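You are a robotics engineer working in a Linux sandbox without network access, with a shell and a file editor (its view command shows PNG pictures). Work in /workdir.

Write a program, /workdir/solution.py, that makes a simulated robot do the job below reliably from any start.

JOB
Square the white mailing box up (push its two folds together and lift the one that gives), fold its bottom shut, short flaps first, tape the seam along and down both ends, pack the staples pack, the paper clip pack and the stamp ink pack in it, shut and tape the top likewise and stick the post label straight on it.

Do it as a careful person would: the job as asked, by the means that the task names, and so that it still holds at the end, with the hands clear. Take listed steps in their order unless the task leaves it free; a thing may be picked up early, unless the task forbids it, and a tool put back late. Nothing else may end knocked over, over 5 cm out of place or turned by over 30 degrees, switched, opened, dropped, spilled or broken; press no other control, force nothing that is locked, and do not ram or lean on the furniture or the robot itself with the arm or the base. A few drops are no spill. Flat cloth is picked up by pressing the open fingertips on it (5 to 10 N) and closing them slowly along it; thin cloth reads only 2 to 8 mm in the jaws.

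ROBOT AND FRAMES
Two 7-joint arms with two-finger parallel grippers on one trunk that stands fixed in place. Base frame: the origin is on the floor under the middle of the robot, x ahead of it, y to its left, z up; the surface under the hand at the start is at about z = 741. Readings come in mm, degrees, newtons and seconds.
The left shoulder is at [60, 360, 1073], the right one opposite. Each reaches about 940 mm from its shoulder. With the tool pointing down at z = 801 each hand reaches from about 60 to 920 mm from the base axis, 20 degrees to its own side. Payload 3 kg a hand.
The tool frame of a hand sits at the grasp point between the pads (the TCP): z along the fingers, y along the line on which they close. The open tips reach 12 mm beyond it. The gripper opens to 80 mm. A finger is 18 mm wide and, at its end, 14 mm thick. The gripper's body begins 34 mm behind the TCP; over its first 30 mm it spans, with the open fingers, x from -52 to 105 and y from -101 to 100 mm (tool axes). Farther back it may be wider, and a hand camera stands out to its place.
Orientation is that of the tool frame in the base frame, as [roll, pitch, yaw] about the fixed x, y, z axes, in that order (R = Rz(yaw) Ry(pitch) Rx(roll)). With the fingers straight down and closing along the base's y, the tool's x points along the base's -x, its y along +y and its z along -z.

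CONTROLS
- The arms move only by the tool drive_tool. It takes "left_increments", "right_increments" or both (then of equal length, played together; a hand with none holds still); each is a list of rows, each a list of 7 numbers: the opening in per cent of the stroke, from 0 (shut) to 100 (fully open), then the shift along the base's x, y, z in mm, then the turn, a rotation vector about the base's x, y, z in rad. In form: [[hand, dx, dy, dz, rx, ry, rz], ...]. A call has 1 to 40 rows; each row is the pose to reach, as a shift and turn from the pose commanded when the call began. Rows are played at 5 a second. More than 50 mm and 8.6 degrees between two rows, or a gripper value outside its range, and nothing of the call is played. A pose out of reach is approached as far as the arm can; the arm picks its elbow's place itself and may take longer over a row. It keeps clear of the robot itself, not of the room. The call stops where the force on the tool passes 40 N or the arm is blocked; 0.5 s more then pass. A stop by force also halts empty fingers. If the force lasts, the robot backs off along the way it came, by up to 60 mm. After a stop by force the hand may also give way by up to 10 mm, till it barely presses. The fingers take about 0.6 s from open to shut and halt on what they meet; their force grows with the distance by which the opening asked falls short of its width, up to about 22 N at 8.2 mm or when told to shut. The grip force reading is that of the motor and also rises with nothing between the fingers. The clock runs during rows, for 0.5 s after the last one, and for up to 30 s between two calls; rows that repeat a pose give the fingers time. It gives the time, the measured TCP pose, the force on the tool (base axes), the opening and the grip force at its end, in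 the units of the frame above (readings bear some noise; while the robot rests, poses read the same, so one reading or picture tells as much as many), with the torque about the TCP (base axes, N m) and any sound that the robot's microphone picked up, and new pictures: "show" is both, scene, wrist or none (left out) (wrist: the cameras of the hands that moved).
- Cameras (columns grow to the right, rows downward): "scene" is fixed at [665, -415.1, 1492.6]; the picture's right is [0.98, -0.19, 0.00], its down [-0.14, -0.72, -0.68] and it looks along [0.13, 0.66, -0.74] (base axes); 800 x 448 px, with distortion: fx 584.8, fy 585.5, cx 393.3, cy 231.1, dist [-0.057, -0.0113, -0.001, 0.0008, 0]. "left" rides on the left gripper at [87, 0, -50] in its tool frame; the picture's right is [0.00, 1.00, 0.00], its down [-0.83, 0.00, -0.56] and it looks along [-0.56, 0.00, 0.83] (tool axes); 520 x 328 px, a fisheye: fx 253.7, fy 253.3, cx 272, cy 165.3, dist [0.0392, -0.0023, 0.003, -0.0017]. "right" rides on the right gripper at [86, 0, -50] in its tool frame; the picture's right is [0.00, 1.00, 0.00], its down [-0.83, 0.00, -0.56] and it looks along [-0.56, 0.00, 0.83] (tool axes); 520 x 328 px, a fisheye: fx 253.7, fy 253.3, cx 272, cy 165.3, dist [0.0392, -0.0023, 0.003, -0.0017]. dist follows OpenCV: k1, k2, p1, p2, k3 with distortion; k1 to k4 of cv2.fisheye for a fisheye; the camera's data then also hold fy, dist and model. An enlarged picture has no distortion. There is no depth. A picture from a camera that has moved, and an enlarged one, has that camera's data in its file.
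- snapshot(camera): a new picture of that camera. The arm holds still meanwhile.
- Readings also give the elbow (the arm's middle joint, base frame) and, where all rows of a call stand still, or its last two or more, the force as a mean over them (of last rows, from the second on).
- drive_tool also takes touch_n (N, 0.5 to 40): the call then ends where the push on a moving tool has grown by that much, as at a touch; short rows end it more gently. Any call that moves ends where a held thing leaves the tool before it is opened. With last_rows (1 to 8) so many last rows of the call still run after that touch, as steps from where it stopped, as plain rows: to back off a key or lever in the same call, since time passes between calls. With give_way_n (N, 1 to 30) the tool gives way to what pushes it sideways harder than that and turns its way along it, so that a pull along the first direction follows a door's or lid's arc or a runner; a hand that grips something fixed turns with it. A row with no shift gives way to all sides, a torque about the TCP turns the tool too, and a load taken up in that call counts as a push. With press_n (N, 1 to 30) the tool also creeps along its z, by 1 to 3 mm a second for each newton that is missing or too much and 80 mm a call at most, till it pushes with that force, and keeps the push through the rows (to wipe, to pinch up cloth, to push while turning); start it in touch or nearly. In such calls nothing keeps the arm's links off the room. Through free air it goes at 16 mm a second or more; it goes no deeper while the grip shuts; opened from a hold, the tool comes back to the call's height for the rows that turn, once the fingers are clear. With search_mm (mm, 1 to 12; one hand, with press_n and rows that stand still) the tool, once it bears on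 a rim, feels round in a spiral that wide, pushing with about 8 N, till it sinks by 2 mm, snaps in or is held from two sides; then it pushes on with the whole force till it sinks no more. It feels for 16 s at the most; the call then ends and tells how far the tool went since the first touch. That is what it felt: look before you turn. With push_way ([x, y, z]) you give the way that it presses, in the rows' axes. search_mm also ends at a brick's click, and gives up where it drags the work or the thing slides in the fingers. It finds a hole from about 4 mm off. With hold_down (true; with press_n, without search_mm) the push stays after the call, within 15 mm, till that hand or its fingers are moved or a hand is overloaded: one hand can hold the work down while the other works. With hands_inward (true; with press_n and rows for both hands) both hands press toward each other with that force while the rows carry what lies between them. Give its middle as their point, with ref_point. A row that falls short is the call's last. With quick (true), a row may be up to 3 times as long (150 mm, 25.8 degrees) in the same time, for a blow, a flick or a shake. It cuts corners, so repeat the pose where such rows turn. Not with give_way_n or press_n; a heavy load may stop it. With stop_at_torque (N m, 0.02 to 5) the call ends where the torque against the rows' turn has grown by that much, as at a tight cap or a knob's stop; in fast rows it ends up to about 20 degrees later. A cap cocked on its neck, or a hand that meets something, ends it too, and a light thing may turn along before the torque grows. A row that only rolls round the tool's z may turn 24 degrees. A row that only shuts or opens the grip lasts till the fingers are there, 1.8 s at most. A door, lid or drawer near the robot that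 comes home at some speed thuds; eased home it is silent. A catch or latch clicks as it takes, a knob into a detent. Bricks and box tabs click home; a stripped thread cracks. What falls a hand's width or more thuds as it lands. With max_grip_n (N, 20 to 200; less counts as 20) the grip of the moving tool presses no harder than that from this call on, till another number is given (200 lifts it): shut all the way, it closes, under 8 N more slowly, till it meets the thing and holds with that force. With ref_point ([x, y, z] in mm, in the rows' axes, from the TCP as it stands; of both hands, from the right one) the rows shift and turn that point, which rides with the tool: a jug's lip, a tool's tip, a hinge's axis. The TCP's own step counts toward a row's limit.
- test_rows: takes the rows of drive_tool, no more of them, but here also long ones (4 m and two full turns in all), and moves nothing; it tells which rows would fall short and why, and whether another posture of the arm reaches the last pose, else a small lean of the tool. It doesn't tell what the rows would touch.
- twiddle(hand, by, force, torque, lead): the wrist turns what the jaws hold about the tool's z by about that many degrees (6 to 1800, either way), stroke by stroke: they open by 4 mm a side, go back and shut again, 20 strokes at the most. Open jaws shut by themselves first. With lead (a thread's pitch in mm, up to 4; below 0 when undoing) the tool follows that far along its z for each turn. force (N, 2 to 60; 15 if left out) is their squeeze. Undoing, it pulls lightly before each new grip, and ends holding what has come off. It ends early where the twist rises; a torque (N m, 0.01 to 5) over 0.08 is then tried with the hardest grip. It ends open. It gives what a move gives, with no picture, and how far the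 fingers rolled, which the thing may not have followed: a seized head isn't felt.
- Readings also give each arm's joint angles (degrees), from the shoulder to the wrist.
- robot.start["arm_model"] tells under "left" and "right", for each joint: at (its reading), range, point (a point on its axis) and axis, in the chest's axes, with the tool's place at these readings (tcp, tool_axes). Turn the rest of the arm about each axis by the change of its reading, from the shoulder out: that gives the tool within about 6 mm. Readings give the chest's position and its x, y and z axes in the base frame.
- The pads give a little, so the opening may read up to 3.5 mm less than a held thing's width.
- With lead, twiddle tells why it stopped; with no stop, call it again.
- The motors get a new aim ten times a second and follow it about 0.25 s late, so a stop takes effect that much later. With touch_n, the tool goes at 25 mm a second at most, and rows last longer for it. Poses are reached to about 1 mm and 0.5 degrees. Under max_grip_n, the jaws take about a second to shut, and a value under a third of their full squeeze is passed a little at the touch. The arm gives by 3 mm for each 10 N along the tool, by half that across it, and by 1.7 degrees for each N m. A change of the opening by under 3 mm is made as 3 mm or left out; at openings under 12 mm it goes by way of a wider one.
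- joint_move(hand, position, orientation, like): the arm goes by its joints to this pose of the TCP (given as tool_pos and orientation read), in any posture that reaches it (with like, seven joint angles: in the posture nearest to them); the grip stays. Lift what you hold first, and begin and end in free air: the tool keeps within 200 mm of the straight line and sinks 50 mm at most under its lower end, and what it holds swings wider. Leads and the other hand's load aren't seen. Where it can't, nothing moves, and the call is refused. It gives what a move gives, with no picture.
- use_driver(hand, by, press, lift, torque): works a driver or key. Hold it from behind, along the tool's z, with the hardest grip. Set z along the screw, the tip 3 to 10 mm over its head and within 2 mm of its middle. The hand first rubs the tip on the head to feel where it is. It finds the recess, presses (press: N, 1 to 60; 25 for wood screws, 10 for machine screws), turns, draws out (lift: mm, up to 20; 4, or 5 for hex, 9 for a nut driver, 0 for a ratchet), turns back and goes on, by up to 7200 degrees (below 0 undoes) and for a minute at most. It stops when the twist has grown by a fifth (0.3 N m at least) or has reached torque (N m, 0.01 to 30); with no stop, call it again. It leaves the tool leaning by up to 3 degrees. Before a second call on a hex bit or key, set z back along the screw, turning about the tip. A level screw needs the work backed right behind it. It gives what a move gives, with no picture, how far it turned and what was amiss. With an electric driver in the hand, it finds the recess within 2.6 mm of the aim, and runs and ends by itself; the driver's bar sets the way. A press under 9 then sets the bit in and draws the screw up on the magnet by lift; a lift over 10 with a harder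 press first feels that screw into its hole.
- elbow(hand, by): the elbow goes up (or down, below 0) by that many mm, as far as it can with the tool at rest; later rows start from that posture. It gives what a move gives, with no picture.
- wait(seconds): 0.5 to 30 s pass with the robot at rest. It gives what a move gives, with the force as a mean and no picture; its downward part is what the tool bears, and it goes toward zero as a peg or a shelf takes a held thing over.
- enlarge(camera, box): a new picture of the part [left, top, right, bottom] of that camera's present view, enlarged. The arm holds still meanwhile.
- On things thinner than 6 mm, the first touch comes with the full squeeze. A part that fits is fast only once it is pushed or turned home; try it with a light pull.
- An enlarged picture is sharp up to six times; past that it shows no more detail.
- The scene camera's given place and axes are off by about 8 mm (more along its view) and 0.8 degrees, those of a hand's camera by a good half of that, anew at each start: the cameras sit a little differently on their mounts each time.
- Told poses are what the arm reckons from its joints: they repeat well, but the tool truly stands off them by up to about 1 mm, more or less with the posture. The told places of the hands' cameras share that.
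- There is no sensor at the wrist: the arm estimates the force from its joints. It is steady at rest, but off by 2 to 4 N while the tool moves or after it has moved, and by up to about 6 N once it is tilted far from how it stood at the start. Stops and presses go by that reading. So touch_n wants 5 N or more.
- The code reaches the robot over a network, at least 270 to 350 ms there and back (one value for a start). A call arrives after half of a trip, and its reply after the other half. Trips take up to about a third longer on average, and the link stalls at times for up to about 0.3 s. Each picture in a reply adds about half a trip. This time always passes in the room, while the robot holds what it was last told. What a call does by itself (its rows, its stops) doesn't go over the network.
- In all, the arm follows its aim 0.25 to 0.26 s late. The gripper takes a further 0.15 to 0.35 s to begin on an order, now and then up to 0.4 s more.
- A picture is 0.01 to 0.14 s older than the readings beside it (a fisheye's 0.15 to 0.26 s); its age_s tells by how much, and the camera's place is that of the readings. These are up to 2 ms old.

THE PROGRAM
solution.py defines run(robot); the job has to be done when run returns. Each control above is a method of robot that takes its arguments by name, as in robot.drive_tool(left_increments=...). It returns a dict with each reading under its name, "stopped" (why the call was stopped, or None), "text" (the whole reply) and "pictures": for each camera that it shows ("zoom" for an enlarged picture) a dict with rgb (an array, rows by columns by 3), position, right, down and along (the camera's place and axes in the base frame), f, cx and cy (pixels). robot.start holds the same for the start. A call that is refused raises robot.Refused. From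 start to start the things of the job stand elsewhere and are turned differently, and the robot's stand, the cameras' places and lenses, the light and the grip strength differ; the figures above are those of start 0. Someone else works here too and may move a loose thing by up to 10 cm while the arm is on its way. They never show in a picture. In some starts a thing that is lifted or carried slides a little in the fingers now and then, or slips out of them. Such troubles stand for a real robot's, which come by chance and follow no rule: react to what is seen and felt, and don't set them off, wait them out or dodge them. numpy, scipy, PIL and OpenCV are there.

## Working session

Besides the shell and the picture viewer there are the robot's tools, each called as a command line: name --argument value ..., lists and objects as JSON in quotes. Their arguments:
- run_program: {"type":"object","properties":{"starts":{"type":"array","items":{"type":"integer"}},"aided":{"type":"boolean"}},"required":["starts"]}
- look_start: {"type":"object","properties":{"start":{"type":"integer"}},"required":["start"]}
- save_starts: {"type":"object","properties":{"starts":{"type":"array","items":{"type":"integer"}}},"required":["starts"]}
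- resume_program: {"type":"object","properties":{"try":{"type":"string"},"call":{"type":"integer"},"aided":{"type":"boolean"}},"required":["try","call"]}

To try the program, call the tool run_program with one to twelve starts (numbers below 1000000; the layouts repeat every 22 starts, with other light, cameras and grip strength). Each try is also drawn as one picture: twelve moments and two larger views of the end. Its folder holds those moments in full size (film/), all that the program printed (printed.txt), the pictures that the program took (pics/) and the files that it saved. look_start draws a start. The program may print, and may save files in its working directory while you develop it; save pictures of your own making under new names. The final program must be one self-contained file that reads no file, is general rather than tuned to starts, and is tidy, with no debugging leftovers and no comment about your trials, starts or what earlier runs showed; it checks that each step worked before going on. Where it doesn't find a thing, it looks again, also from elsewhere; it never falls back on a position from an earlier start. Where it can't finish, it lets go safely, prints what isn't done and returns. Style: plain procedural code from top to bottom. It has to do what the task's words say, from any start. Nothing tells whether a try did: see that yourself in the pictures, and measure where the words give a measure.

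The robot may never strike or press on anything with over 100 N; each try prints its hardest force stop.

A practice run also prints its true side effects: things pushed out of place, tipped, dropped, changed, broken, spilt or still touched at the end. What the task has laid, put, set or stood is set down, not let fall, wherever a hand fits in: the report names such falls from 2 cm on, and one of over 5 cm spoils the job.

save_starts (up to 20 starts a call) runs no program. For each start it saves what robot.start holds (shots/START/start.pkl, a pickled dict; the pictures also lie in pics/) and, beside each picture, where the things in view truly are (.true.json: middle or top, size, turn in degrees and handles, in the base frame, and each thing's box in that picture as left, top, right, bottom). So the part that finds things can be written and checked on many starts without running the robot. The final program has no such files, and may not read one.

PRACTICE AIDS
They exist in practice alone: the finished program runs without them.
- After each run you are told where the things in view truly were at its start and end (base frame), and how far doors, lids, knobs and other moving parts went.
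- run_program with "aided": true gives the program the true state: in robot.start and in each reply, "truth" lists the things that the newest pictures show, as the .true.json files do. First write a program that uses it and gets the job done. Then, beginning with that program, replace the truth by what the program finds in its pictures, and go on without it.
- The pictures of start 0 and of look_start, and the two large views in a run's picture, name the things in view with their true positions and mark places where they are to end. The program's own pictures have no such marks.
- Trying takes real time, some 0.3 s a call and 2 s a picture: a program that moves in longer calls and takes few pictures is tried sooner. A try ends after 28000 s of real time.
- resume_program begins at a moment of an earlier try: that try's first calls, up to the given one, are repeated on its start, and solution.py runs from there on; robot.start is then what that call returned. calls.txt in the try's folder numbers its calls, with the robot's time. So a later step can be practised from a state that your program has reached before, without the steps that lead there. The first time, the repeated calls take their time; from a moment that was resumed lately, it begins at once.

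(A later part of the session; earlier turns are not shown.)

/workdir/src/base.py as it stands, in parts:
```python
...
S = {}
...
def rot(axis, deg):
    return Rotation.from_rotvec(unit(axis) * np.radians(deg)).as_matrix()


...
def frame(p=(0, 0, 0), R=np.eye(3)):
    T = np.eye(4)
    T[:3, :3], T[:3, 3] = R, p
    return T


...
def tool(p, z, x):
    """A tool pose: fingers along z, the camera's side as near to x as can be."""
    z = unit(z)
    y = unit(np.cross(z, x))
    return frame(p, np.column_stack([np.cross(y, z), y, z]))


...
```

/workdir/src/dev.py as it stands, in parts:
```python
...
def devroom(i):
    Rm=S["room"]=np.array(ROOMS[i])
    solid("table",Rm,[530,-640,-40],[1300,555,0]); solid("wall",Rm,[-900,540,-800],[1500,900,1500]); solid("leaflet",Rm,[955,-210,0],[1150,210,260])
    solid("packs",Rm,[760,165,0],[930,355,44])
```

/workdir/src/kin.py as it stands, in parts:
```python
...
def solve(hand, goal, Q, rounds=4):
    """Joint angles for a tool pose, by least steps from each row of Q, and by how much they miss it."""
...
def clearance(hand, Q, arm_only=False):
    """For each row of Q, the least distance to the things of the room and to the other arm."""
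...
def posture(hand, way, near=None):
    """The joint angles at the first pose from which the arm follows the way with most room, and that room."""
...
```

```bash
cd /workdir && nproc && cat > k2.py <<'E'
import os; os.environ['OMP_NUM_THREADS']='1'; os.environ['OPENBLAS_NUM_THREADS']='1'
exec(open('off.py').read())
from multiprocessing import Pool
def gunp(B,x,z,tilt,HG):
    u=-Z*np.cos(np.radians(tilt))+X*np.sin(np.radians(tilt))
    return B@frame([x,0,z],np.column_stack([u,np.cross(-Y,u),-Y]))@HG
def f(a):
    phi,beta,cam,y0=a; out=[]
    HG=tool([-182,33,0],-Z*np.cos(np.radians(beta))+X*np.sin(np.radians(beta)),cam*X)
    for i in (9,8,7,10,17,16):
        devroom(i); r=[]
        for top in (178,104):
            B=S['room']@frame([660,y0,top],rot(Z,-phi))
            way=[gunp(B,*k,HG) for k in ((150,-55,0),(125,12,0),(0,12,10),(-125,12,55),(-125,-55,55),(-125,-55,25))]
            q,room=posture('right',way); r.append(room)
        out.append(min(r))
    return a,np.round(out),q
for a,o,q in Pool().map(f,[(p,b,c,y) for y in (-20,) for b,c in ((0,-1),(12,-1),(0,1),(25,1)) for p in (0,15,30,45,60,90)]): print(a,o,q)
E
time python3 k2.py
```

```text
2
(0, 0, -1, -20) [  16. -283.   12. -139.   16. -212.] [  2.7  15.1  30.5 145.2  77.1  48.4  26.7]
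(15, 0, -1, -20) [  28. -191.    8.  -25.   20.  -48.] [22.7 97.6 90.7  7.3  2.6 60.8 81.3]
(30, 0, -1, -20) [ -11.  -26. -107.  -43.   10.   11.] [ 9.1 81.3 51.6 41.5 59.4 37.6 61.2]
(45, 0, -1, -20) [-109.  -21.  -66.  -79.  -93.  -84.] [-9.9 84.2 77.4 67.5 72.2 10.5 27.7]
(60, 0, -1, -20) [-65. -84. -68. -79. -73. -75.] [-20.3  99.   90.9  70.9 146.9   5.2 -65.6]
(90, 0, -1, -20) [  11.   -8.   21. -169.  -22. -231.] [  16.    31.7   18.8  113.4 -161.2   58.   -20.4]
(0, 12, -1, -20) [  20. -261.    8. -164.   13. -152.] [ 30.8  91.8 -67.6  26.8 153.5  78.1  86.6]
(15, 12, -1, -20) [   9. -247.  -59.  -28.   16.  -49.] [ 7.7 90.3 73.6 36.6  3.5 46.7 89.1]
(30, 12, -1, -20) [-100.  -49.  -84. -103.  -42.  -40.] [15.6 73.6 32.  42.4 63.6 37.3 72.8]
(45, 12, -1, -20) [ -43. -115.  -14.   -7.  -87.  -90.] [ 65.9  75.  -64.9  74.2 154.4  60.   75. ]
(60, 12, -1, -20) [-14. -17. -20. -17. -17.  -6.] [ -18.4   89.1   77.3   68.5 -164.     3.4  -98.6]
(90, 12, -1, -20) [  11. -236.   19. -221.  -22.  -64.] [  75.1   40.8  -47.4  104.6 -155.2   26.8   10.4]
(0, 0, 1, -20) [   2. -246.    0. -184.    9. -187.] [  29.3   35.3   -1.2  107.    97.9   80.7 -143. ]
(15, 0, 1, -20) [ -22. -158.  -35.  -26.   -3.  -49.] [ 23.4  97.6  93.2   6.    0.7  61.5 -98.7]
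(30, 0, 1, -20) [ -65.  -28. -107.  -71.  -30.  -19.] [  41.2   77.   -37.5   43.6  141.    63.8 -114.4]
(45, 0, 1, -20) [-109.  -59.  -66.  -79.  -91.  -93.] [  71.4   99.   -89.3   75.6 -164.    65.6  -94. ]
(60, 0, 1, -20) [-65. -84. -68. -79. -73. -75.] [-20.7  95.1  87.4  72.7 143.5   7.4 119. ]
(90, 0, 1, -20) [ -79.  -82.  -68. -238.  -70. -287.] [ -27.2   60.8   65.6  115.7 -164.    64.5  119. ]
(0, 25, 1, -20) [   6. -277.  -13. -129.    1. -187.] [  3.2  99.  -63.7   6.  135.5  61.3 -69.6]
(15, 25, 1, -20) [ -61. -183.  -76. -204.   -3. -149.] [ 31.   95.5  37.9   6.   17.3  66.6 -77.2]
(30, 25, 1, -20) [-33. -56.   7.   5. -79. -51.] [  4.6  97.3  94.1  40.2 -46.9  37.3 -58.8]
(45, 25, 1, -20) [ 0.  1. 20. 26.  4.  8.] [-12.   91.3  77.7  68.  -66.6  14.1 -21.6]
(60, 25, 1, -20) [16. 20. 14. 24. 20. 28.] [  -7.6   67.1   47.    68.5 -121.8   -4.1   71.2]
(90, 25, 1, -20) [   3.  -53.    0. -362.   12. -116.] [101.2  99.  -85.6 105.6 139.   30.7 -44.2]
real	0m24.249s
user	0m46.631s
sys	0m0.173s
```

```bash
cd /workdir && cat > k3.py <<'E'
import os; os.environ['OMP_NUM_THREADS']='1'; os.environ['OPENBLAS_NUM_THREADS']='1'
exec(open('off.py').read())
np.set_printoptions(precision=0)
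def gunp(B,x,z,tilt,HG):
    u=-Z*np.cos(np.radians(tilt))+X*np.sin(np.radians(tilt))
    return B@frame([x,0,z],np.column_stack([u,np.cross(-Y,u),-Y]))@HG
low,high=np.array(S['model']['right']['range']).T
def best(T,n=3):
    Q=low+(high-low)*np.random.default_rng(0).uniform([.25, .5, .2, .2, .05, .05, .05], [.75, .9, .8, .8, .95, .8, .95],(200,7))
    Q,m=solve('right',T,Q,50); r=np.minimum.reduce([np.minimum(Q-low,high-Q).min(1),Q[:,3]-27,np.where(m>1,-m,1e3),(clearance('right',Q,True)-10)/2.5])
    out=[]
    for i in np.argsort(-r):
        if all(abs(Q[i,4]-o[4])>70 for o,_ in out) and len(out)<n and (r[i]>0 or not out): out.append((Q[i],round(r[i])))
    return out
if __name__=='__main__':
  devroom(9)
  for phi,beta,cam in ((20,0,-1),(45,0,-1),(45,25,1)):
    HG=tool([-182,33,0],-Z*np.cos(np.radians(beta))+X*np.sin(np.radians(beta)),cam*X)
    B=S['room']@frame([630,-20,140],rot(Z,-phi)); print(phi,beta)
    for k in ((125,-55,0),(125,12,0),(0,12,10),(-125,12,55),(-125,-55,55),(-125,-55,25)): print('  ',k,*['%s %d'%o for o in best(gunp(B,*k,HG))])
E
python3 k3.py
```

```text
20 0
   (125, -55, 0) [ -3.  40.  19.  94. 105.  59.  40.] 59 [-41.  87.  84.  99.  28.  14.  64.] 12
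   (125, 12, 0) [-11.  36.  31.  95.  99.  54.  45.] 63 [-41.  83.  88. 100.  22.  13.  75.] 16
   (0, 12, 10) [-44.  39.  76. 120. 107.  34.  13.] 54 [ -41.   81.   75.  110. -101.  -18. -176.] 15 [-47.  89.  85. 128. -25. -11. 103.] 10
   (-125, 12, 55) [-46.  34.  91. 147. 150.  45. -70.] 14
   (-125, -55, 55) [-37.  53.  76. 145. 144.  45. -86.] 20 [ 148.   98.  -71.  151. -159.   76.   32.] 1
   (-125, -55, 25) [-44.  42.  81. 139. 135.  40. -36.] 29
45 0
   (125, -55, 0) [-47.  61.  74. 108. 129.  23. -13.] 35 [-47.  92.  78. 118. -26. -27. 111.] 6
   (125, 12, 0) [-47.  46.  73. 109. 131.  25.  -0.] 33 [-48.  89.  89. 121.  -2. -27.  92.] 6 [ -50.   97.   90.   98. -159.    2. -118.] 2
   (0, 12, 10) [-28.  16.  59. 125. 157.  42.  -7.] 7
   (-125, 12, 55) [ -52.  -38.  109.  128. -163.   44.  -31.] 1
   (-125, -55, 55) [ 131.   65.  -72.  125. -156.   43.   -9.] 8
   (-125, -55, 25) [ 131.   81.  -81.  129. -164.   45.   47.] -27
45 25
   (125, -55, 0) [  -6.   25.   29.  107.  114.   19. -138.] 50 [ -45.   65.   67.  101. -118.   -0.   50.] 33 [-41.  54.  67. 120.  -1. -18. -55.] 15
   (125, 12, 0) [  20.   16.   -0.  109.  107.   25. -120.] 57 [-50.  63.  75. 106. -97.   5.  31.] 36 [-44.  48.  79. 117.  36. -12. -84.] 21
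   (0, 12, 10) [ -70.  -38.   97.  122.  132.   33. -116.] 32 [ -49.   67.   88.  120. -132.   29.   59.] 32 [-17.  22.  51. 132.  -2. -30. -28.] 3
   (-125, 12, 55) [  23.   15.   40.  125. -128.   51.   82.] 36 [ -47.  -80.  101.  110.  143.    1. -117.] 19 [-48. -71.  99. 133.   0. -23.  17.] 10
   (-125, -55, 55) [  33.   22.   30.  125. -133.   56.   88.] 31 [ 133.   89.  -76.  108.  153.    1. -117.] 10 [-49. -83. 102. 132.  -2. -25.  30.] 8
   (-125, -55, 25) [ -21.   33.   73.  127. -144.   40.   97.] 20 [130.  79. -83. 123. 147.  27. -98.] 17
```

```bash
cd /workdir && ls && cat mk.sh pr.sh
```

```text
__pycache__
exp
ikfit.py
k1.py
k2.py
k3.py
mk.sh
off.py
pics
pr.sh
rooms.pkl
runs
shots
solution.py
src
start0
t.py
tile.py
v
#!/bin/bash
cd /workdir; cat src/base.py src/kin.py src/dev.py "$@" > solution.py; python3 -m py_compile solution.py
#!/bin/bash
d=$(ls -d /workdir/runs/* | sort -t/ -k4 -n | tail -${1:-1}); for x in $d; do echo "== $x"; cut -c1-${2:-260} $x/printed.txt; done
```

```bash
cd /workdir && cat src/base.py src/kin.py src/dev.py exp/c.py
```

```text
import numpy as np
import cv2
from scipy.spatial.transform import Rotation
from scipy.spatial.distance import cdist
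from scipy.optimize import least_squares

HANDS = ("left", "right")
X, Y, Z = np.eye(3)
S = {}


class Trouble(Exception):
    """A step that cannot be done."""


def unit(v):
    v = np.asarray(v, float)
    return v / np.linalg.norm(v)


def rot(axis, deg):
    return Rotation.from_rotvec(unit(axis) * np.radians(deg)).as_matrix()


def rotvec(R):
    return Rotation.from_matrix(R).as_rotvec()


def frame(p=(0, 0, 0), R=np.eye(3)):
    T = np.eye(4)
    T[:3, :3], T[:3, 3] = R, p
    return T


def inv(T):
    return frame(-T[:3, :3].T @ T[:3, 3], T[:3, :3].T)


def at(T, p):
    return np.asarray(p, float) @ T[:3, :3].T + T[:3, 3]


def tool(p, z, x):
    """A tool pose: fingers along z, the camera's side as near to x as can be."""
    z = unit(z)
    y = unit(np.cross(z, x))
    return frame(p, np.column_stack([np.cross(y, z), y, z]))


def shifted(T, d):
    return frame(T[:3, 3] + d, T[:3, :3])


def turned(T, axis, deg, about):
    R = rot(axis, deg)
    return frame(about + R @ (T[:3, 3] - about), R @ T[:3, :3])


def measured(hand):
    r = S["last"]
    return frame(r[hand + "_tool_pos"], Rotation.from_euler("xyz", r[hand + "_orientation"], degrees=True).as_matrix())


def force(hand):
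    return np.array(S["last"][hand + "_wrist_force"], float)


def width(hand):
    return S["last"][hand + "_gripper_width"]


def note(reply):
    S["last"].update(reply)
    return reply


def begin(robot):
    S.update(robot=robot, last=dict(robot.start), model=robot.start.get("arm_model"), chest=robot.start["chest position"])
    S.update(solids={}, load={})
    S["aim"] = {h: measured(h) for h in HANDS}
    S["grip"] = {h: width(h) for h in HANDS}


def between(A, B, t):
    w = rotvec(B[:3, :3] @ A[:3, :3].T)
    return frame(A[:3, 3] + t * (B[:3, 3] - A[:3, 3]), Rotation.from_rotvec(t * w).as_matrix() @ A[:3, :3])


def gap(A, B):
    return np.linalg.norm(A[:3, 3] - B[:3, 3]), np.degrees(np.linalg.norm(rotvec(B[:3, :3] @ A[:3, :3].T)))


def move(left=None, right=None, step=40.0, turn=8.0, **options):
    """Drive one or both hands through a pose or a list of poses; gives the reason of a stop, if any."""
    ways = {h: [w] if isinstance(w, np.ndarray) else list(w) for h, w in zip(HANDS, (left, right)) if w is not None}
    legs = max(len(w) for w in ways.values())
    ways = {h: [S["aim"][h]] + w + w[-1:] * (legs - len(w)) for h, w in ways.items()}
    poses = {h: [] for h in ways}
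    for i in range(legs):
        gaps = [gap(w[i], w[i + 1]) for w in ways.values()]
        n = max(1, int(np.ceil(max(max(d / step, a / turn) for d, a in gaps) - 1e-6)))
        for h, w in ways.items():
            poses[h] += [between(w[i], w[i + 1], (k + 1) / n) for k in range(n)]
    for first in range(0, len(next(iter(poses.values()))), 40):
        rows = {}
        for h in ways:
            A = S["aim"][h]
            rows[h + "_increments"] = [
                [float(np.clip(S["grip"][h] / 0.8, 0, 100)), *map(float, T[:3, 3] - A[:3, 3]),
                 *map(float, rotvec(T[:3, :3] @ A[:3, :3].T))] for T in poses[h][first:first + 40]]
        reply = note(S["robot"].drive_tool(**rows, **options))
        for h in ways:
            S["aim"][h] = poses[h][first:first + 40][-1]
            short = "out of reach" in reply["text"]
            if reply["stopped"] or "press_n" in options or "give_way_n" in options or short:
                if short:
                    print("SHORT", h, extra(reply))
                S["aim"][h] = measured(h)
        if reply["stopped"]:
            return reply["stopped"]
    return None


def go(hand, way, **options):
    return move(**{hand: way}, **options)


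def grip(hand, mm, **options):
    S["grip"][hand] = mm
    go(hand, S["aim"][hand], **options)
    return width(hand)


def project(cam, P):
    """Pixels of base-frame points."""
    q = (np.asarray(P, float) - cam["position"]) @ np.array([cam["right"], cam["down"], cam["along"]]).T
    k = cam.get("dist")
    if k is not None and cam.get("model") == "fisheye":
        r = np.hypot(q[..., 0], q[..., 1]) + 1e-9
        t = np.arctan2(r, q[..., 2])
        s = t * (1 + k[0] * t**2 + k[1] * t**4 + k[2] * t**6 + k[3] * t**8) / r
        s = np.where(t > 1.45, 1e3, s)
        u, v = q[..., 0] * s, q[..., 1] * s
    else:
        depth = np.maximum(q[..., 2], 1e-3)
        u, v = q[..., 0] / depth, q[..., 1] / depth
        if k is not None:
            r2 = np.minimum(u * u + v * v, 1.5)
            s = 1 + k[0] * r2 + k[1] * r2**2 + k[4] * r2**3
            u, v = (u * s + 2 * k[2] * u * v + k[3] * (r2 + 2 * u * u),
                    v * s + k[2] * (r2 + 2 * v * v) + 2 * k[3] * u * v)
    return np.stack([cam["cx"] + cam["f"] * u, cam["cy"] + cam.get("fy", cam["f"]) * v], -1)


def chain(hand, Q):
    """Tool poses, joint points and joint axes for rows of joint angles (degrees)."""
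    m = S["model"][hand]
    Q = np.radians(np.atleast_2d(Q) - m["at"])
    R, t = np.tile(np.eye(3), (len(Q), 1, 1)), np.tile(np.array(S["chest"], float), (len(Q), 1))
    points, axes = [], []
    for p, a, angle in zip(np.array(m["point"], float), map(unit, m["axis"]), Q.T[:, :, None, None]):
        points.append(R @ p + t)
        axes.append(R @ a)
        K = np.cross(np.eye(3), a)
        R = R @ (np.eye(3) + np.sin(angle) * K + (1 - np.cos(angle)) * (K @ K))
        t = points[-1] - R @ p
    T = np.tile(np.eye(4), (len(Q), 1, 1))
    T[:, :3, :3], T[:, :3, 3] = R, t
    return T @ tool(m["tcp"], m["tool_axes"][2], m["tool_axes"][0]), np.stack(points, 1), np.stack(axes, 1)


def solve(hand, goal, Q, rounds=4):
    """Joint angles for a tool pose, by least steps from each row of Q, and by how much they miss it."""
    low, high = np.array(S["model"][hand]["range"]).T
    Q = np.atleast_2d(Q).astype(float)
    for i in range(rounds + 1):
        T, points, axes = chain(hand, Q)
        miss = np.hstack([(goal[:3, 3] - T[:, :3, 3]) / 300, rotvec(goal[:3, :3] @ T[:, :3, :3].transpose(0, 2, 1))])
        size = np.linalg.norm(miss, axis=1)
        if i == rounds:
            return Q, size * 300
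        Jt = np.concatenate([np.cross(axes, T[:, None, :3, 3] - points) / 300, axes], 2)
        step = Jt @ np.linalg.solve(Jt.transpose(0, 2, 1) @ Jt + 0.003 * np.eye(6), miss[..., None])
        Q = np.clip(Q + np.degrees(step[..., 0]) * np.minimum(1, 0.4 / (size + 1e-9))[:, None], low, high)


HAND_BALLS = np.array([(0, y, z, r) for y in (-80, -40, 0, 40, 80) for z, r in ((-56, 22), (-88, 27))]
                      + [(-38, 0, -62, 19), (93, 0, -65, 22), (55, 0, -85, 15), (0, 0, -135, 48), (0, 0, -195, 50),
                         (0, 0, -250, 50)], float)


def balls(hand, Q):
    """The arm, its hand and the hand's load as balls: their middles for each row of Q, and their radii."""
    T, points, axes = chain(hand, Q)
    half = S["grip"][hand] / 2
    own = np.vstack([HAND_BALLS, [(0, s * (half + y), z, r) for s in (-1, 1) for y, z, r in ((7, 2, 10), (12, -22, 14))],
                     *S["load"].get(hand, [])])
    elbow, wrist, along = points[:, 3], points[:, 5], axes[:, 4]
    along = along * np.sign(np.sum(along * (wrist - elbow), 1, keepdims=True))
    arm = [elbow + 52 * axes[:, 3], elbow - 52 * axes[:, 3], points[:, 2], (points[:, 1] + points[:, 2]) / 2,
           wrist - 300 * along, wrist - 200 * along, wrist - 100 * along, wrist + 35 * axes[:, 5], wrist - 35 * axes[:, 5]]
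    middles = np.concatenate([np.stack(arm, 1), own[:, :3] @ T[:, :3, :3].transpose(0, 2, 1) + T[:, None, :3, 3]], 1)
    return middles, np.r_[np.full(len(arm), 60.0), own[:, 3]]


def clearance(hand, Q, arm_only=False):
    """For each row of Q, the least distance to the things of the room and to the other arm."""
    P, r = balls(hand, Q)
    if arm_only:
        P, r = P[:, :9], r[:9]
    least = np.full(len(P), 1e3)
    for T, half in S["solids"].values():
        d = np.abs(at(inv(T), P)) - half
        least = np.minimum(least, (np.linalg.norm(np.maximum(d, 0), axis=2) + np.minimum(d.max(2), 0) - r).min(1))
    if not arm_only:
        other = HANDS[hand == "left"]
        P2, r2 = balls(other, joints(other))
        d = cdist(P.reshape(-1, 3), P2[0]) - r2
        least = np.minimum(least, (d.min(1).reshape(len(P), -1) - r).min(1) - 10)
    return least


def joints(hand):
    return np.array(S["last"][hand + "_joint angles"], float)


def posture(hand, way, near=None):
    """The joint angles at the first pose from which the arm follows the way with most room, and that room."""
    low, high = np.array(S["model"][hand]["range"]).T
    near = joints(hand) if near is None else near
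    seeds = low + (high - low) * np.random.default_rng(0).uniform([.25, .4, .2, .3, .1, .2, .1], [.75, .9, .8, .8, .9, .8, .9], (90, 7))
    first = Q = solve(hand, way[0], np.vstack([near, seeds]), 40)[0]
    room = np.full(len(Q), 1e3)
    for A, B in zip(way[:1] + way, way):
        d, a = gap(A, B)
        n = int(max(d / 40, a / 8)) + 1
        for k in range(n):
            Q, miss = solve(hand, between(A, B, (k + 1) / n), Q)
            room = np.minimum.reduce([room, np.minimum(Q - low, high - Q).min(1), Q[:, 3] - 27,
                                      np.where(miss > 1, -miss, 1e3), (clearance(hand, Q, True) - 10) / 2.5])
    best = np.argmax(np.minimum(room, 15 + 0.3 * (np.minimum(room, 35) - 15)) - 0.02 * np.linalg.norm(first - near, axis=1))
    return first[best], room[best]


def route(hand, goal):
    """Joint angles to pass on a clear way to the goal."""
    low, high = np.array(S["model"][hand]["range"]).T
    here = joints(hand)
    rng = np.random.default_rng(1)
    t = np.linspace(0, 1, 16)[:, None]

    def worth(vias):
        stops = np.concatenate([np.tile(here, (len(vias), 1, 1)), vias, np.tile(goal, (len(vias), 1, 1))], 1)
        Q = stops[:, :-1, None] + t * np.diff(stops, axis=1)[:, :, None]
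        free = clearance(hand, Q.reshape(-1, 7)).reshape(len(vias), -1)
        length = np.linalg.norm(np.diff(stops, axis=1), axis=2).sum(1)
        return -np.mean(np.maximum(50 - free, 0)**2, 1) - 20 * np.maximum(25 - free.min(1), 0) - 0.3 * length, free.min(1)

    vias = here + np.array([[1 / 3], [2 / 3]]) * (goal - here)
    if worth(vias[None])[1][0] > min(35, clearance(hand, [here, goal]).min() - 1):
        return [goal]
    for spread in (35, 25, 15, 8):
        tries = np.clip(vias + rng.normal(0, spread, (60, 2, 7)) * np.linspace(0, 1, 60)[:, None, None], low + 8, high - 8)
        score, free = worth(tries)
        vias = tries[np.argmax(score)]
    if free[np.argmax(score)] < min(10, clearance(hand, [here, goal]).min() - 2):
        raise Trouble("no clear way for the %s arm" % hand)
    return [*vias, goal]


def travel(hand, way):
    """Bring the hand through free air to the first pose of a way, in a posture that suits the rest of it."""
    way = [way] if isinstance(way, np.ndarray) else list(way)
    goal, room = posture(hand, way)
    print("travel", hand, goal, "room %.0f" % room)  # DEV
    if room < -3:
        raise Trouble("the %s arm cannot reach its work" % hand)
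    for stop in route(hand, goal):
        here = joints(hand)
        n = int(np.abs(stop - here)[:6].max() / 50) + 1
        for q in np.linspace(here, stop, n + 1)[1:]:
            T = chain(hand, q)[0][0]
            note(S["robot"].joint_move(hand=hand, position=T[:3, 3].tolist(), like=q.tolist(),
                                       orientation=Rotation.from_matrix(T[:3, :3]).as_euler("xyz", degrees=True).tolist()))
            S["aim"][hand] = T

    go(hand, way[0])


# ---- DEV ----
import json, pickle
np.set_printoptions(precision=1, suppress=True, linewidth=200)
KEYS = ("clock", "left_", "right_", "chest")
def extra(reply):
    return " | ".join(l for l in reply["text"].split("\n") if not l.startswith(KEYS) and "joints allow" not in l and "so far" not in l).replace("the force on the tool changed by as much as was asked; the commanded pose now lies on the row's line, as far along as the tool got","touch")
def st(tag="", hands=HANDS):
    r = S["last"]
    print(tag, "t%.0f" % r["clock"], " ".join("%s %s F%s w%.1f" % (h[0].upper(), np.array(r[h + "_tool_pos"]), force(h), width(h)) for h in hands), extra(r)[:300])
def truth():
    S.setdefault("T", {})
    for t in S["last"].get("truth") or []:
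        S["T"][t["name"].replace("white mailing ", "")] = t
    return S["T"]
def snap(cam="scene"):
    r = note(S["robot"].snapshot(camera=cam)); truth()
    return r["pictures"][cam]
def zoom(cam, box):
    r = note(S["robot"].enlarge(camera=cam, box=[int(b) for b in box])); truth()
    return r["pictures"]["zoom"]
def angles():
    return " ".join("%s=%g" % ("".join(w[:2] if w in ("back","bottom") else w[0] for w in t["name"].split()[3:]), t["now"]) for t in sorted(S["last"].get("truth") or [], key=lambda t: t["name"].split()[4:]+t["name"].split()) if "now" in t)
def look_pose(target, along, dist, xdir):
    along=unit(along); y=unit(np.cross(along,xdir)); xx=np.cross(y,along)
    z=0.83*along+0.56*xx
    T=tool([0,0,0],z,xx)
    T[:3,3]=np.array(target)-dist*along-T[:3,:3]@np.array([87,0,-50])
    return T
def zat(cam,p,w=60):
    c=S["robot"].start["pictures"]["scene"] if cam=="scene" and "scene" in S["robot"].start["pictures"] else S.get("scn") if cam=="scene" else None
    if c is None and cam=="scene": c=S["scn"]=snap()
    if c is None:
        T=measured(cam); R=T[:3,:3]
        c=dict(position=at(T,[87,0,-50]),right=R[:,1],down=R@[-.83,0,-.56],along=R@[-.56,0,.83],f=253.7,cx=266,cy=165,dist=np.array([0.039,0,0,0]),model="fisheye")
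    u,v=project(c,p); W,H=(800,448) if cam=="scene" else (520,328); h=w*0.56 if cam=="scene" else w
    u=np.clip(u,w,W-w); v=np.clip(v,h,H-h)
    return zoom(cam,[u-w,v-h,u+w,v+h])
LOG=[]
def logged(robot):
    f=robot.drive_tool
    class P:
        def __getattr__(s,k): return getattr(robot,k)
        def drive_tool(s,**k):
            q0={h:S["last"][h+"_joint angles"] for h in HANDS}; A={h:S["aim"][h].copy() for h in HANDS}
            r=f(**k); LOG.append((q0,A,k,{h:r[h+"_joint angles"] for h in HANDS},r["stopped"],extra(r))); pickle.dump(LOG,open("log.pkl","wb"))
            return r
    return P()
MODEL={'left': {'at': [5.45, -10.42, 5.67, 128.36, 1.16, 62.03, 10.53], 'range': [[-164.0, 164.0], [-99.0, 99.0], [-164.0, 164.0], [6.0, 174.0], [-164.0, 164.0], [-33.0, 179.0], [-209.0, 119.0]], 'point': [[60.0, 360.0, 0.0], [60.0, 360.0, 0.0], [3.1, 365.4, 310.8], [82.7, 349.6, 325.6], [453.9, 279.3, 218.2], [453.9, 279.3, 218.2], [540.4, 263.3, 111.2]], 'axis': [[0.0, 0.0, -1.0], [0.095, 0.9955, 0.0], [0.18, -0.0172, -0.9835], [0.1912, 0.9814, 0.0179], [-0.8683, 0.1606, 0.4694], [0.1819, 0.9833, 0.0], [0.0005, -0.0001, 1.0]], 'slides': [False, False, False, False, False, False, False], 'tcp': [540.3, 263.3, 11.2], 'tool_axes': [[-1.0, -0.0008, 0.0005], [-0.0008, 1.0, 0.0001], [-0.0005, 0.0001, -1.0]]}, 'right': {'at': [7.25, -2.45, 4.76, 124.6, 0.23, 57.84, 11.88], 'range': [[-164.0, 164.0], [-99.0, 99.0], [-164.0, 164.0], [6.0, 174.0], [-164.0, 164.0], [-33.0, 179.0], [-209.0, 119.0]], 'point': [[60.0, -360.0, 0.0], [60.0, -360.0, 0.0], [46.6, -361.7, 315.7], [127.2, -344.5, 319.2], [488.2, -268.3, 184.7], [488.2, -268.3, 184.7], [574.4, -250.1, 77.7]], 'axis': [[0.0, 0.0, 1.0], [-0.1262, 0.992, 0.0], [-0.0424, -0.0054, 0.9991], [-0.208, 0.9781, -0.0035], [0.8284, 0.1743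, -0.5323], [-0.2059, 0.9786, -0.0001], [0.0, -0.0001, -1.0]], 'slides': [False, False, False, False, False, False, False], 'tcp': [574.4, -250.2, -22.3], 'tool_axes': [[-1.0, 0.0, 0.0], [0.0, 1.0, -0.0001], [0.0, -0.0001, -1.0]]}}
_begin=begin
def begin(robot):
    _begin(logged(robot)); S["model"]=S["model"] or MODEL


ROOMS=[[[0.9703, -0.2419, 0.0, -56.6369], [0.2419, 0.9703, 0.0, 63.3614], [0.0, 0.0, 1.0, 741.0], [0.0, 0.0, 0.0, 1.0]], [[0.9848, 0.1736, 0.0, -29.6324], [-0.1736, 0.9848, 0.0, -16.689], [0.0, 0.0, 1.0, 745.0], [0.0, 0.0, 0.0, 1.0]], [[0.9903, -0.1392, 0.0, -31.4144], [0.1392, 0.9903, 0.0, -30.1984], [0.0, 0.0, 1.0, 731.0], [0.0, 0.0, 0.0, 1.0]], [[0.9816, 0.1908, 0.0, -26.4551], [-0.1908, 0.9816, 0.0, 8.4092], [0.0, 0.0, 1.0, 746.0], [0.0, 0.0, 0.0, 1.0]], [[1.0, 0.0, 0.0, 2.0], [0.0, 1.0, 0.0, 0.0], [0.0, 0.0, 1.0, 738.0], [0.0, 0.0, 0.0, 1.0]], [[0.9994, 0.0349, 0.0, -29.6066], [-0.0349, 0.9994, 0.0, 64.5096], [0.0, 0.0, 1.0, 748.0], [0.0, 0.0, 0.0, 1.0]], [[0.9986, 0.0523, 0.0, -29.5226], [-0.0523, 0.9986, 0.0, -10.6535], [0.0, 0.0, 1.0, 732.0], [0.0, 0.0, 0.0, 1.0]], [[0.9659, 0.2588, 0.0, -17.1086], [-0.2588, 0.9659, 0.0, 56.8768], [0.0, 0.0, 1.0, 750.0], [0.0, 0.0, 0.0, 1.0]], [[0.9511, -0.309, 0.0, 61.2499], [0.309, 0.9511, 0.0, -44.2078], [0.0, 0.0, 1.0, 734.0], [0.0, 0.0, 0.0, 1.0]], [[0.9998, -0.0175, 0.0, -12.3115], [0.0175, 0.9998, 0.0, 7.3361], [0.0, 0.0, 1.0, 739.0], [0.0, 0.0, 0.0, 1.0]], [[0.9781, -0.2079, 0.0, -64.1863], [0.2079, 0.9781, 0.0, 141.3962], [0.0, 0.0, 1.0, 735.0], [0.0, 0.0, 0.0, 1.0]], [[0.9945, 0.1045, 0.0, 6.2888], [-0.1045, 0.9945, 0.0, -66.8695], [0.0, 0.0, 1.0, 738.0], [0.0, 0.0, 0.0, 1.0]], [[0.9986, -0.0523, 0.0, -12.1695], [0.0523, 0.9986, 0.0, -17.7873], [0.0, 0.0, 1.0, 748.0], [0.0, 0.0, 0.0, 1.0]], [[0.9781, 0.2079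, 0.0, -16.0143], [-0.2079, 0.9781, 0.0, 11.5195], [0.0, 0.0, 1.0, 731.0], [0.0, 0.0, 0.0, 1.0]], [[0.9986, 0.0523, 0.0, -0.5226], [-0.0523, 0.9986, 0.0, 9.3465], [0.0, 0.0, 1.0, 734.0], [0.0, 0.0, 0.0, 1.0]], [[0.9848, 0.1736, 0.0, -40.6324], [-0.1736, 0.9848, 0.0, 24.311], [0.0, 0.0, 1.0, 747.0], [0.0, 0.0, 0.0, 1.0]], [[0.9613, -0.2756, 0.0, 1.8477], [0.2756, 0.9613, 0.0, 22.816], [0.0, 0.0, 1.0, 730.0], [0.0, 0.0, 0.0, 1.0]], [[0.9998, 0.0175, 0.0, 2.5679], [-0.0175, 0.9998, 0.0, -87.274], [0.0, 0.0, 1.0, 742.0], [0.0, 0.0, 0.0, 1.0]], [[0.9816, 0.1908, 0.0, -13.4551], [-0.1908, 0.9816, 0.0, 42.4092], [0.0, 0.0, 1.0, 750.0], [0.0, 0.0, 0.0, 1.0]], [[0.9976, 0.0698, 0.0, -37.1793], [-0.0698, 0.9976, 0.0, -23.7681], [0.0, 0.0, 1.0, 739.0], [0.0, 0.0, 0.0, 1.0]], [[0.9877, 0.1564, 0.0, -35.5462], [-0.1564, 0.9877, 0.0, 40.2294], [0.0, 0.0, 1.0, 740.0], [0.0, 0.0, 0.0, 1.0]], [[0.9962, -0.0872, 0.0, 17.9838], [0.0872, 0.9962, 0.0, -88.6089], [0.0, 0.0, 1.0, 741.0], [0.0, 0.0, 0.0, 1.0]]]
def solid(name,T,lo,hi):
    lo,hi=np.array(lo,float),np.array(hi,float); S["solids"][name]=(T@frame((lo+hi)/2),(hi-lo)/2)
def devroom(i):
    Rm=S["room"]=np.array(ROOMS[i])
    solid("table",Rm,[530,-640,-40],[1300,555,0]); solid("wall",Rm,[-900,540,-800],[1500,900,1500]); solid("leaflet",Rm,[955,-210,0],[1150,210,260])
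    solid("packs",Rm,[760,165,0],[930,355,44])
def clamp(c,a,half,rho,t=15):
    "a: unit from right hand to left hand"
    out={}
    for h,s in (("left",1),("right",-1)):
        T=tool([0,0,0],-s*a*np.cos(np.radians(t))-Z*np.sin(np.radians(t)),Z-s*a)
        T=shifted(T,c+s*half*a-at(T,[9,0,12]))
        out[h]=turned(T,a,rho,c)
    return out
def seq(ps): return {h:[p[h] for p in ps] for h in HANDS}
def rep(tag,cam="scene"):
    s=extra(S["last"]); S["T"]={}; snap(cam); T=truth(); b=T.get("box",{})
    print(tag,"FL",force("left"),"FR",force("right"),angles(),b.get("centre"),b.get("yaw"),b.get("tilt"),s[:140])
def dev9():
    devroom(9); solid("gun",frame([636,-424,739],rot(Z,-84)),[-154,-63,0],[154,63,58]); solid("feeder",frame([883,-334,739]),[-85,-60,0],[60,60,76])
def flap(c,a,half,hz,phi,r,t,pre=0):
    out={}
    for h,s in (("left",1),("right",-1)):
        o=s*a; f=np.radians(phi)
        T=tool([0,0,0],-o*np.cos(np.radians(t))-Z*np.sin(np.radians(t)),Z-o)
        p=c+half*o+hz*Z+r*(-o*np.sin(f)+Z*np.cos(f))+(1.5-pre)*(o*np.cos(f)+Z*np.sin(f))
        out[h]=shifted(T,p-at(T,[-9,0,12]))
    return out
HG=tool([-182,33,0],-Z,-X)
GUNBALLS=np.array([(0,0,0,32),(-40,15,0,38),(-106,60,0,60),(-230,33,0,20),(-280,33,0,20)],float)
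def carry(): S["load"]["right"]=np.c_[at(inv(HG),GUNBALLS[:,:3]),GUNBALLS[:,3]]
def gun(B,x,z,tilt):
    u=-Z*np.cos(np.radians(tilt))+X*np.sin(np.radians(tilt))
    return B@frame([x,0,z],np.column_stack([u,np.cross(-Y,u),-Y]))@HG
```

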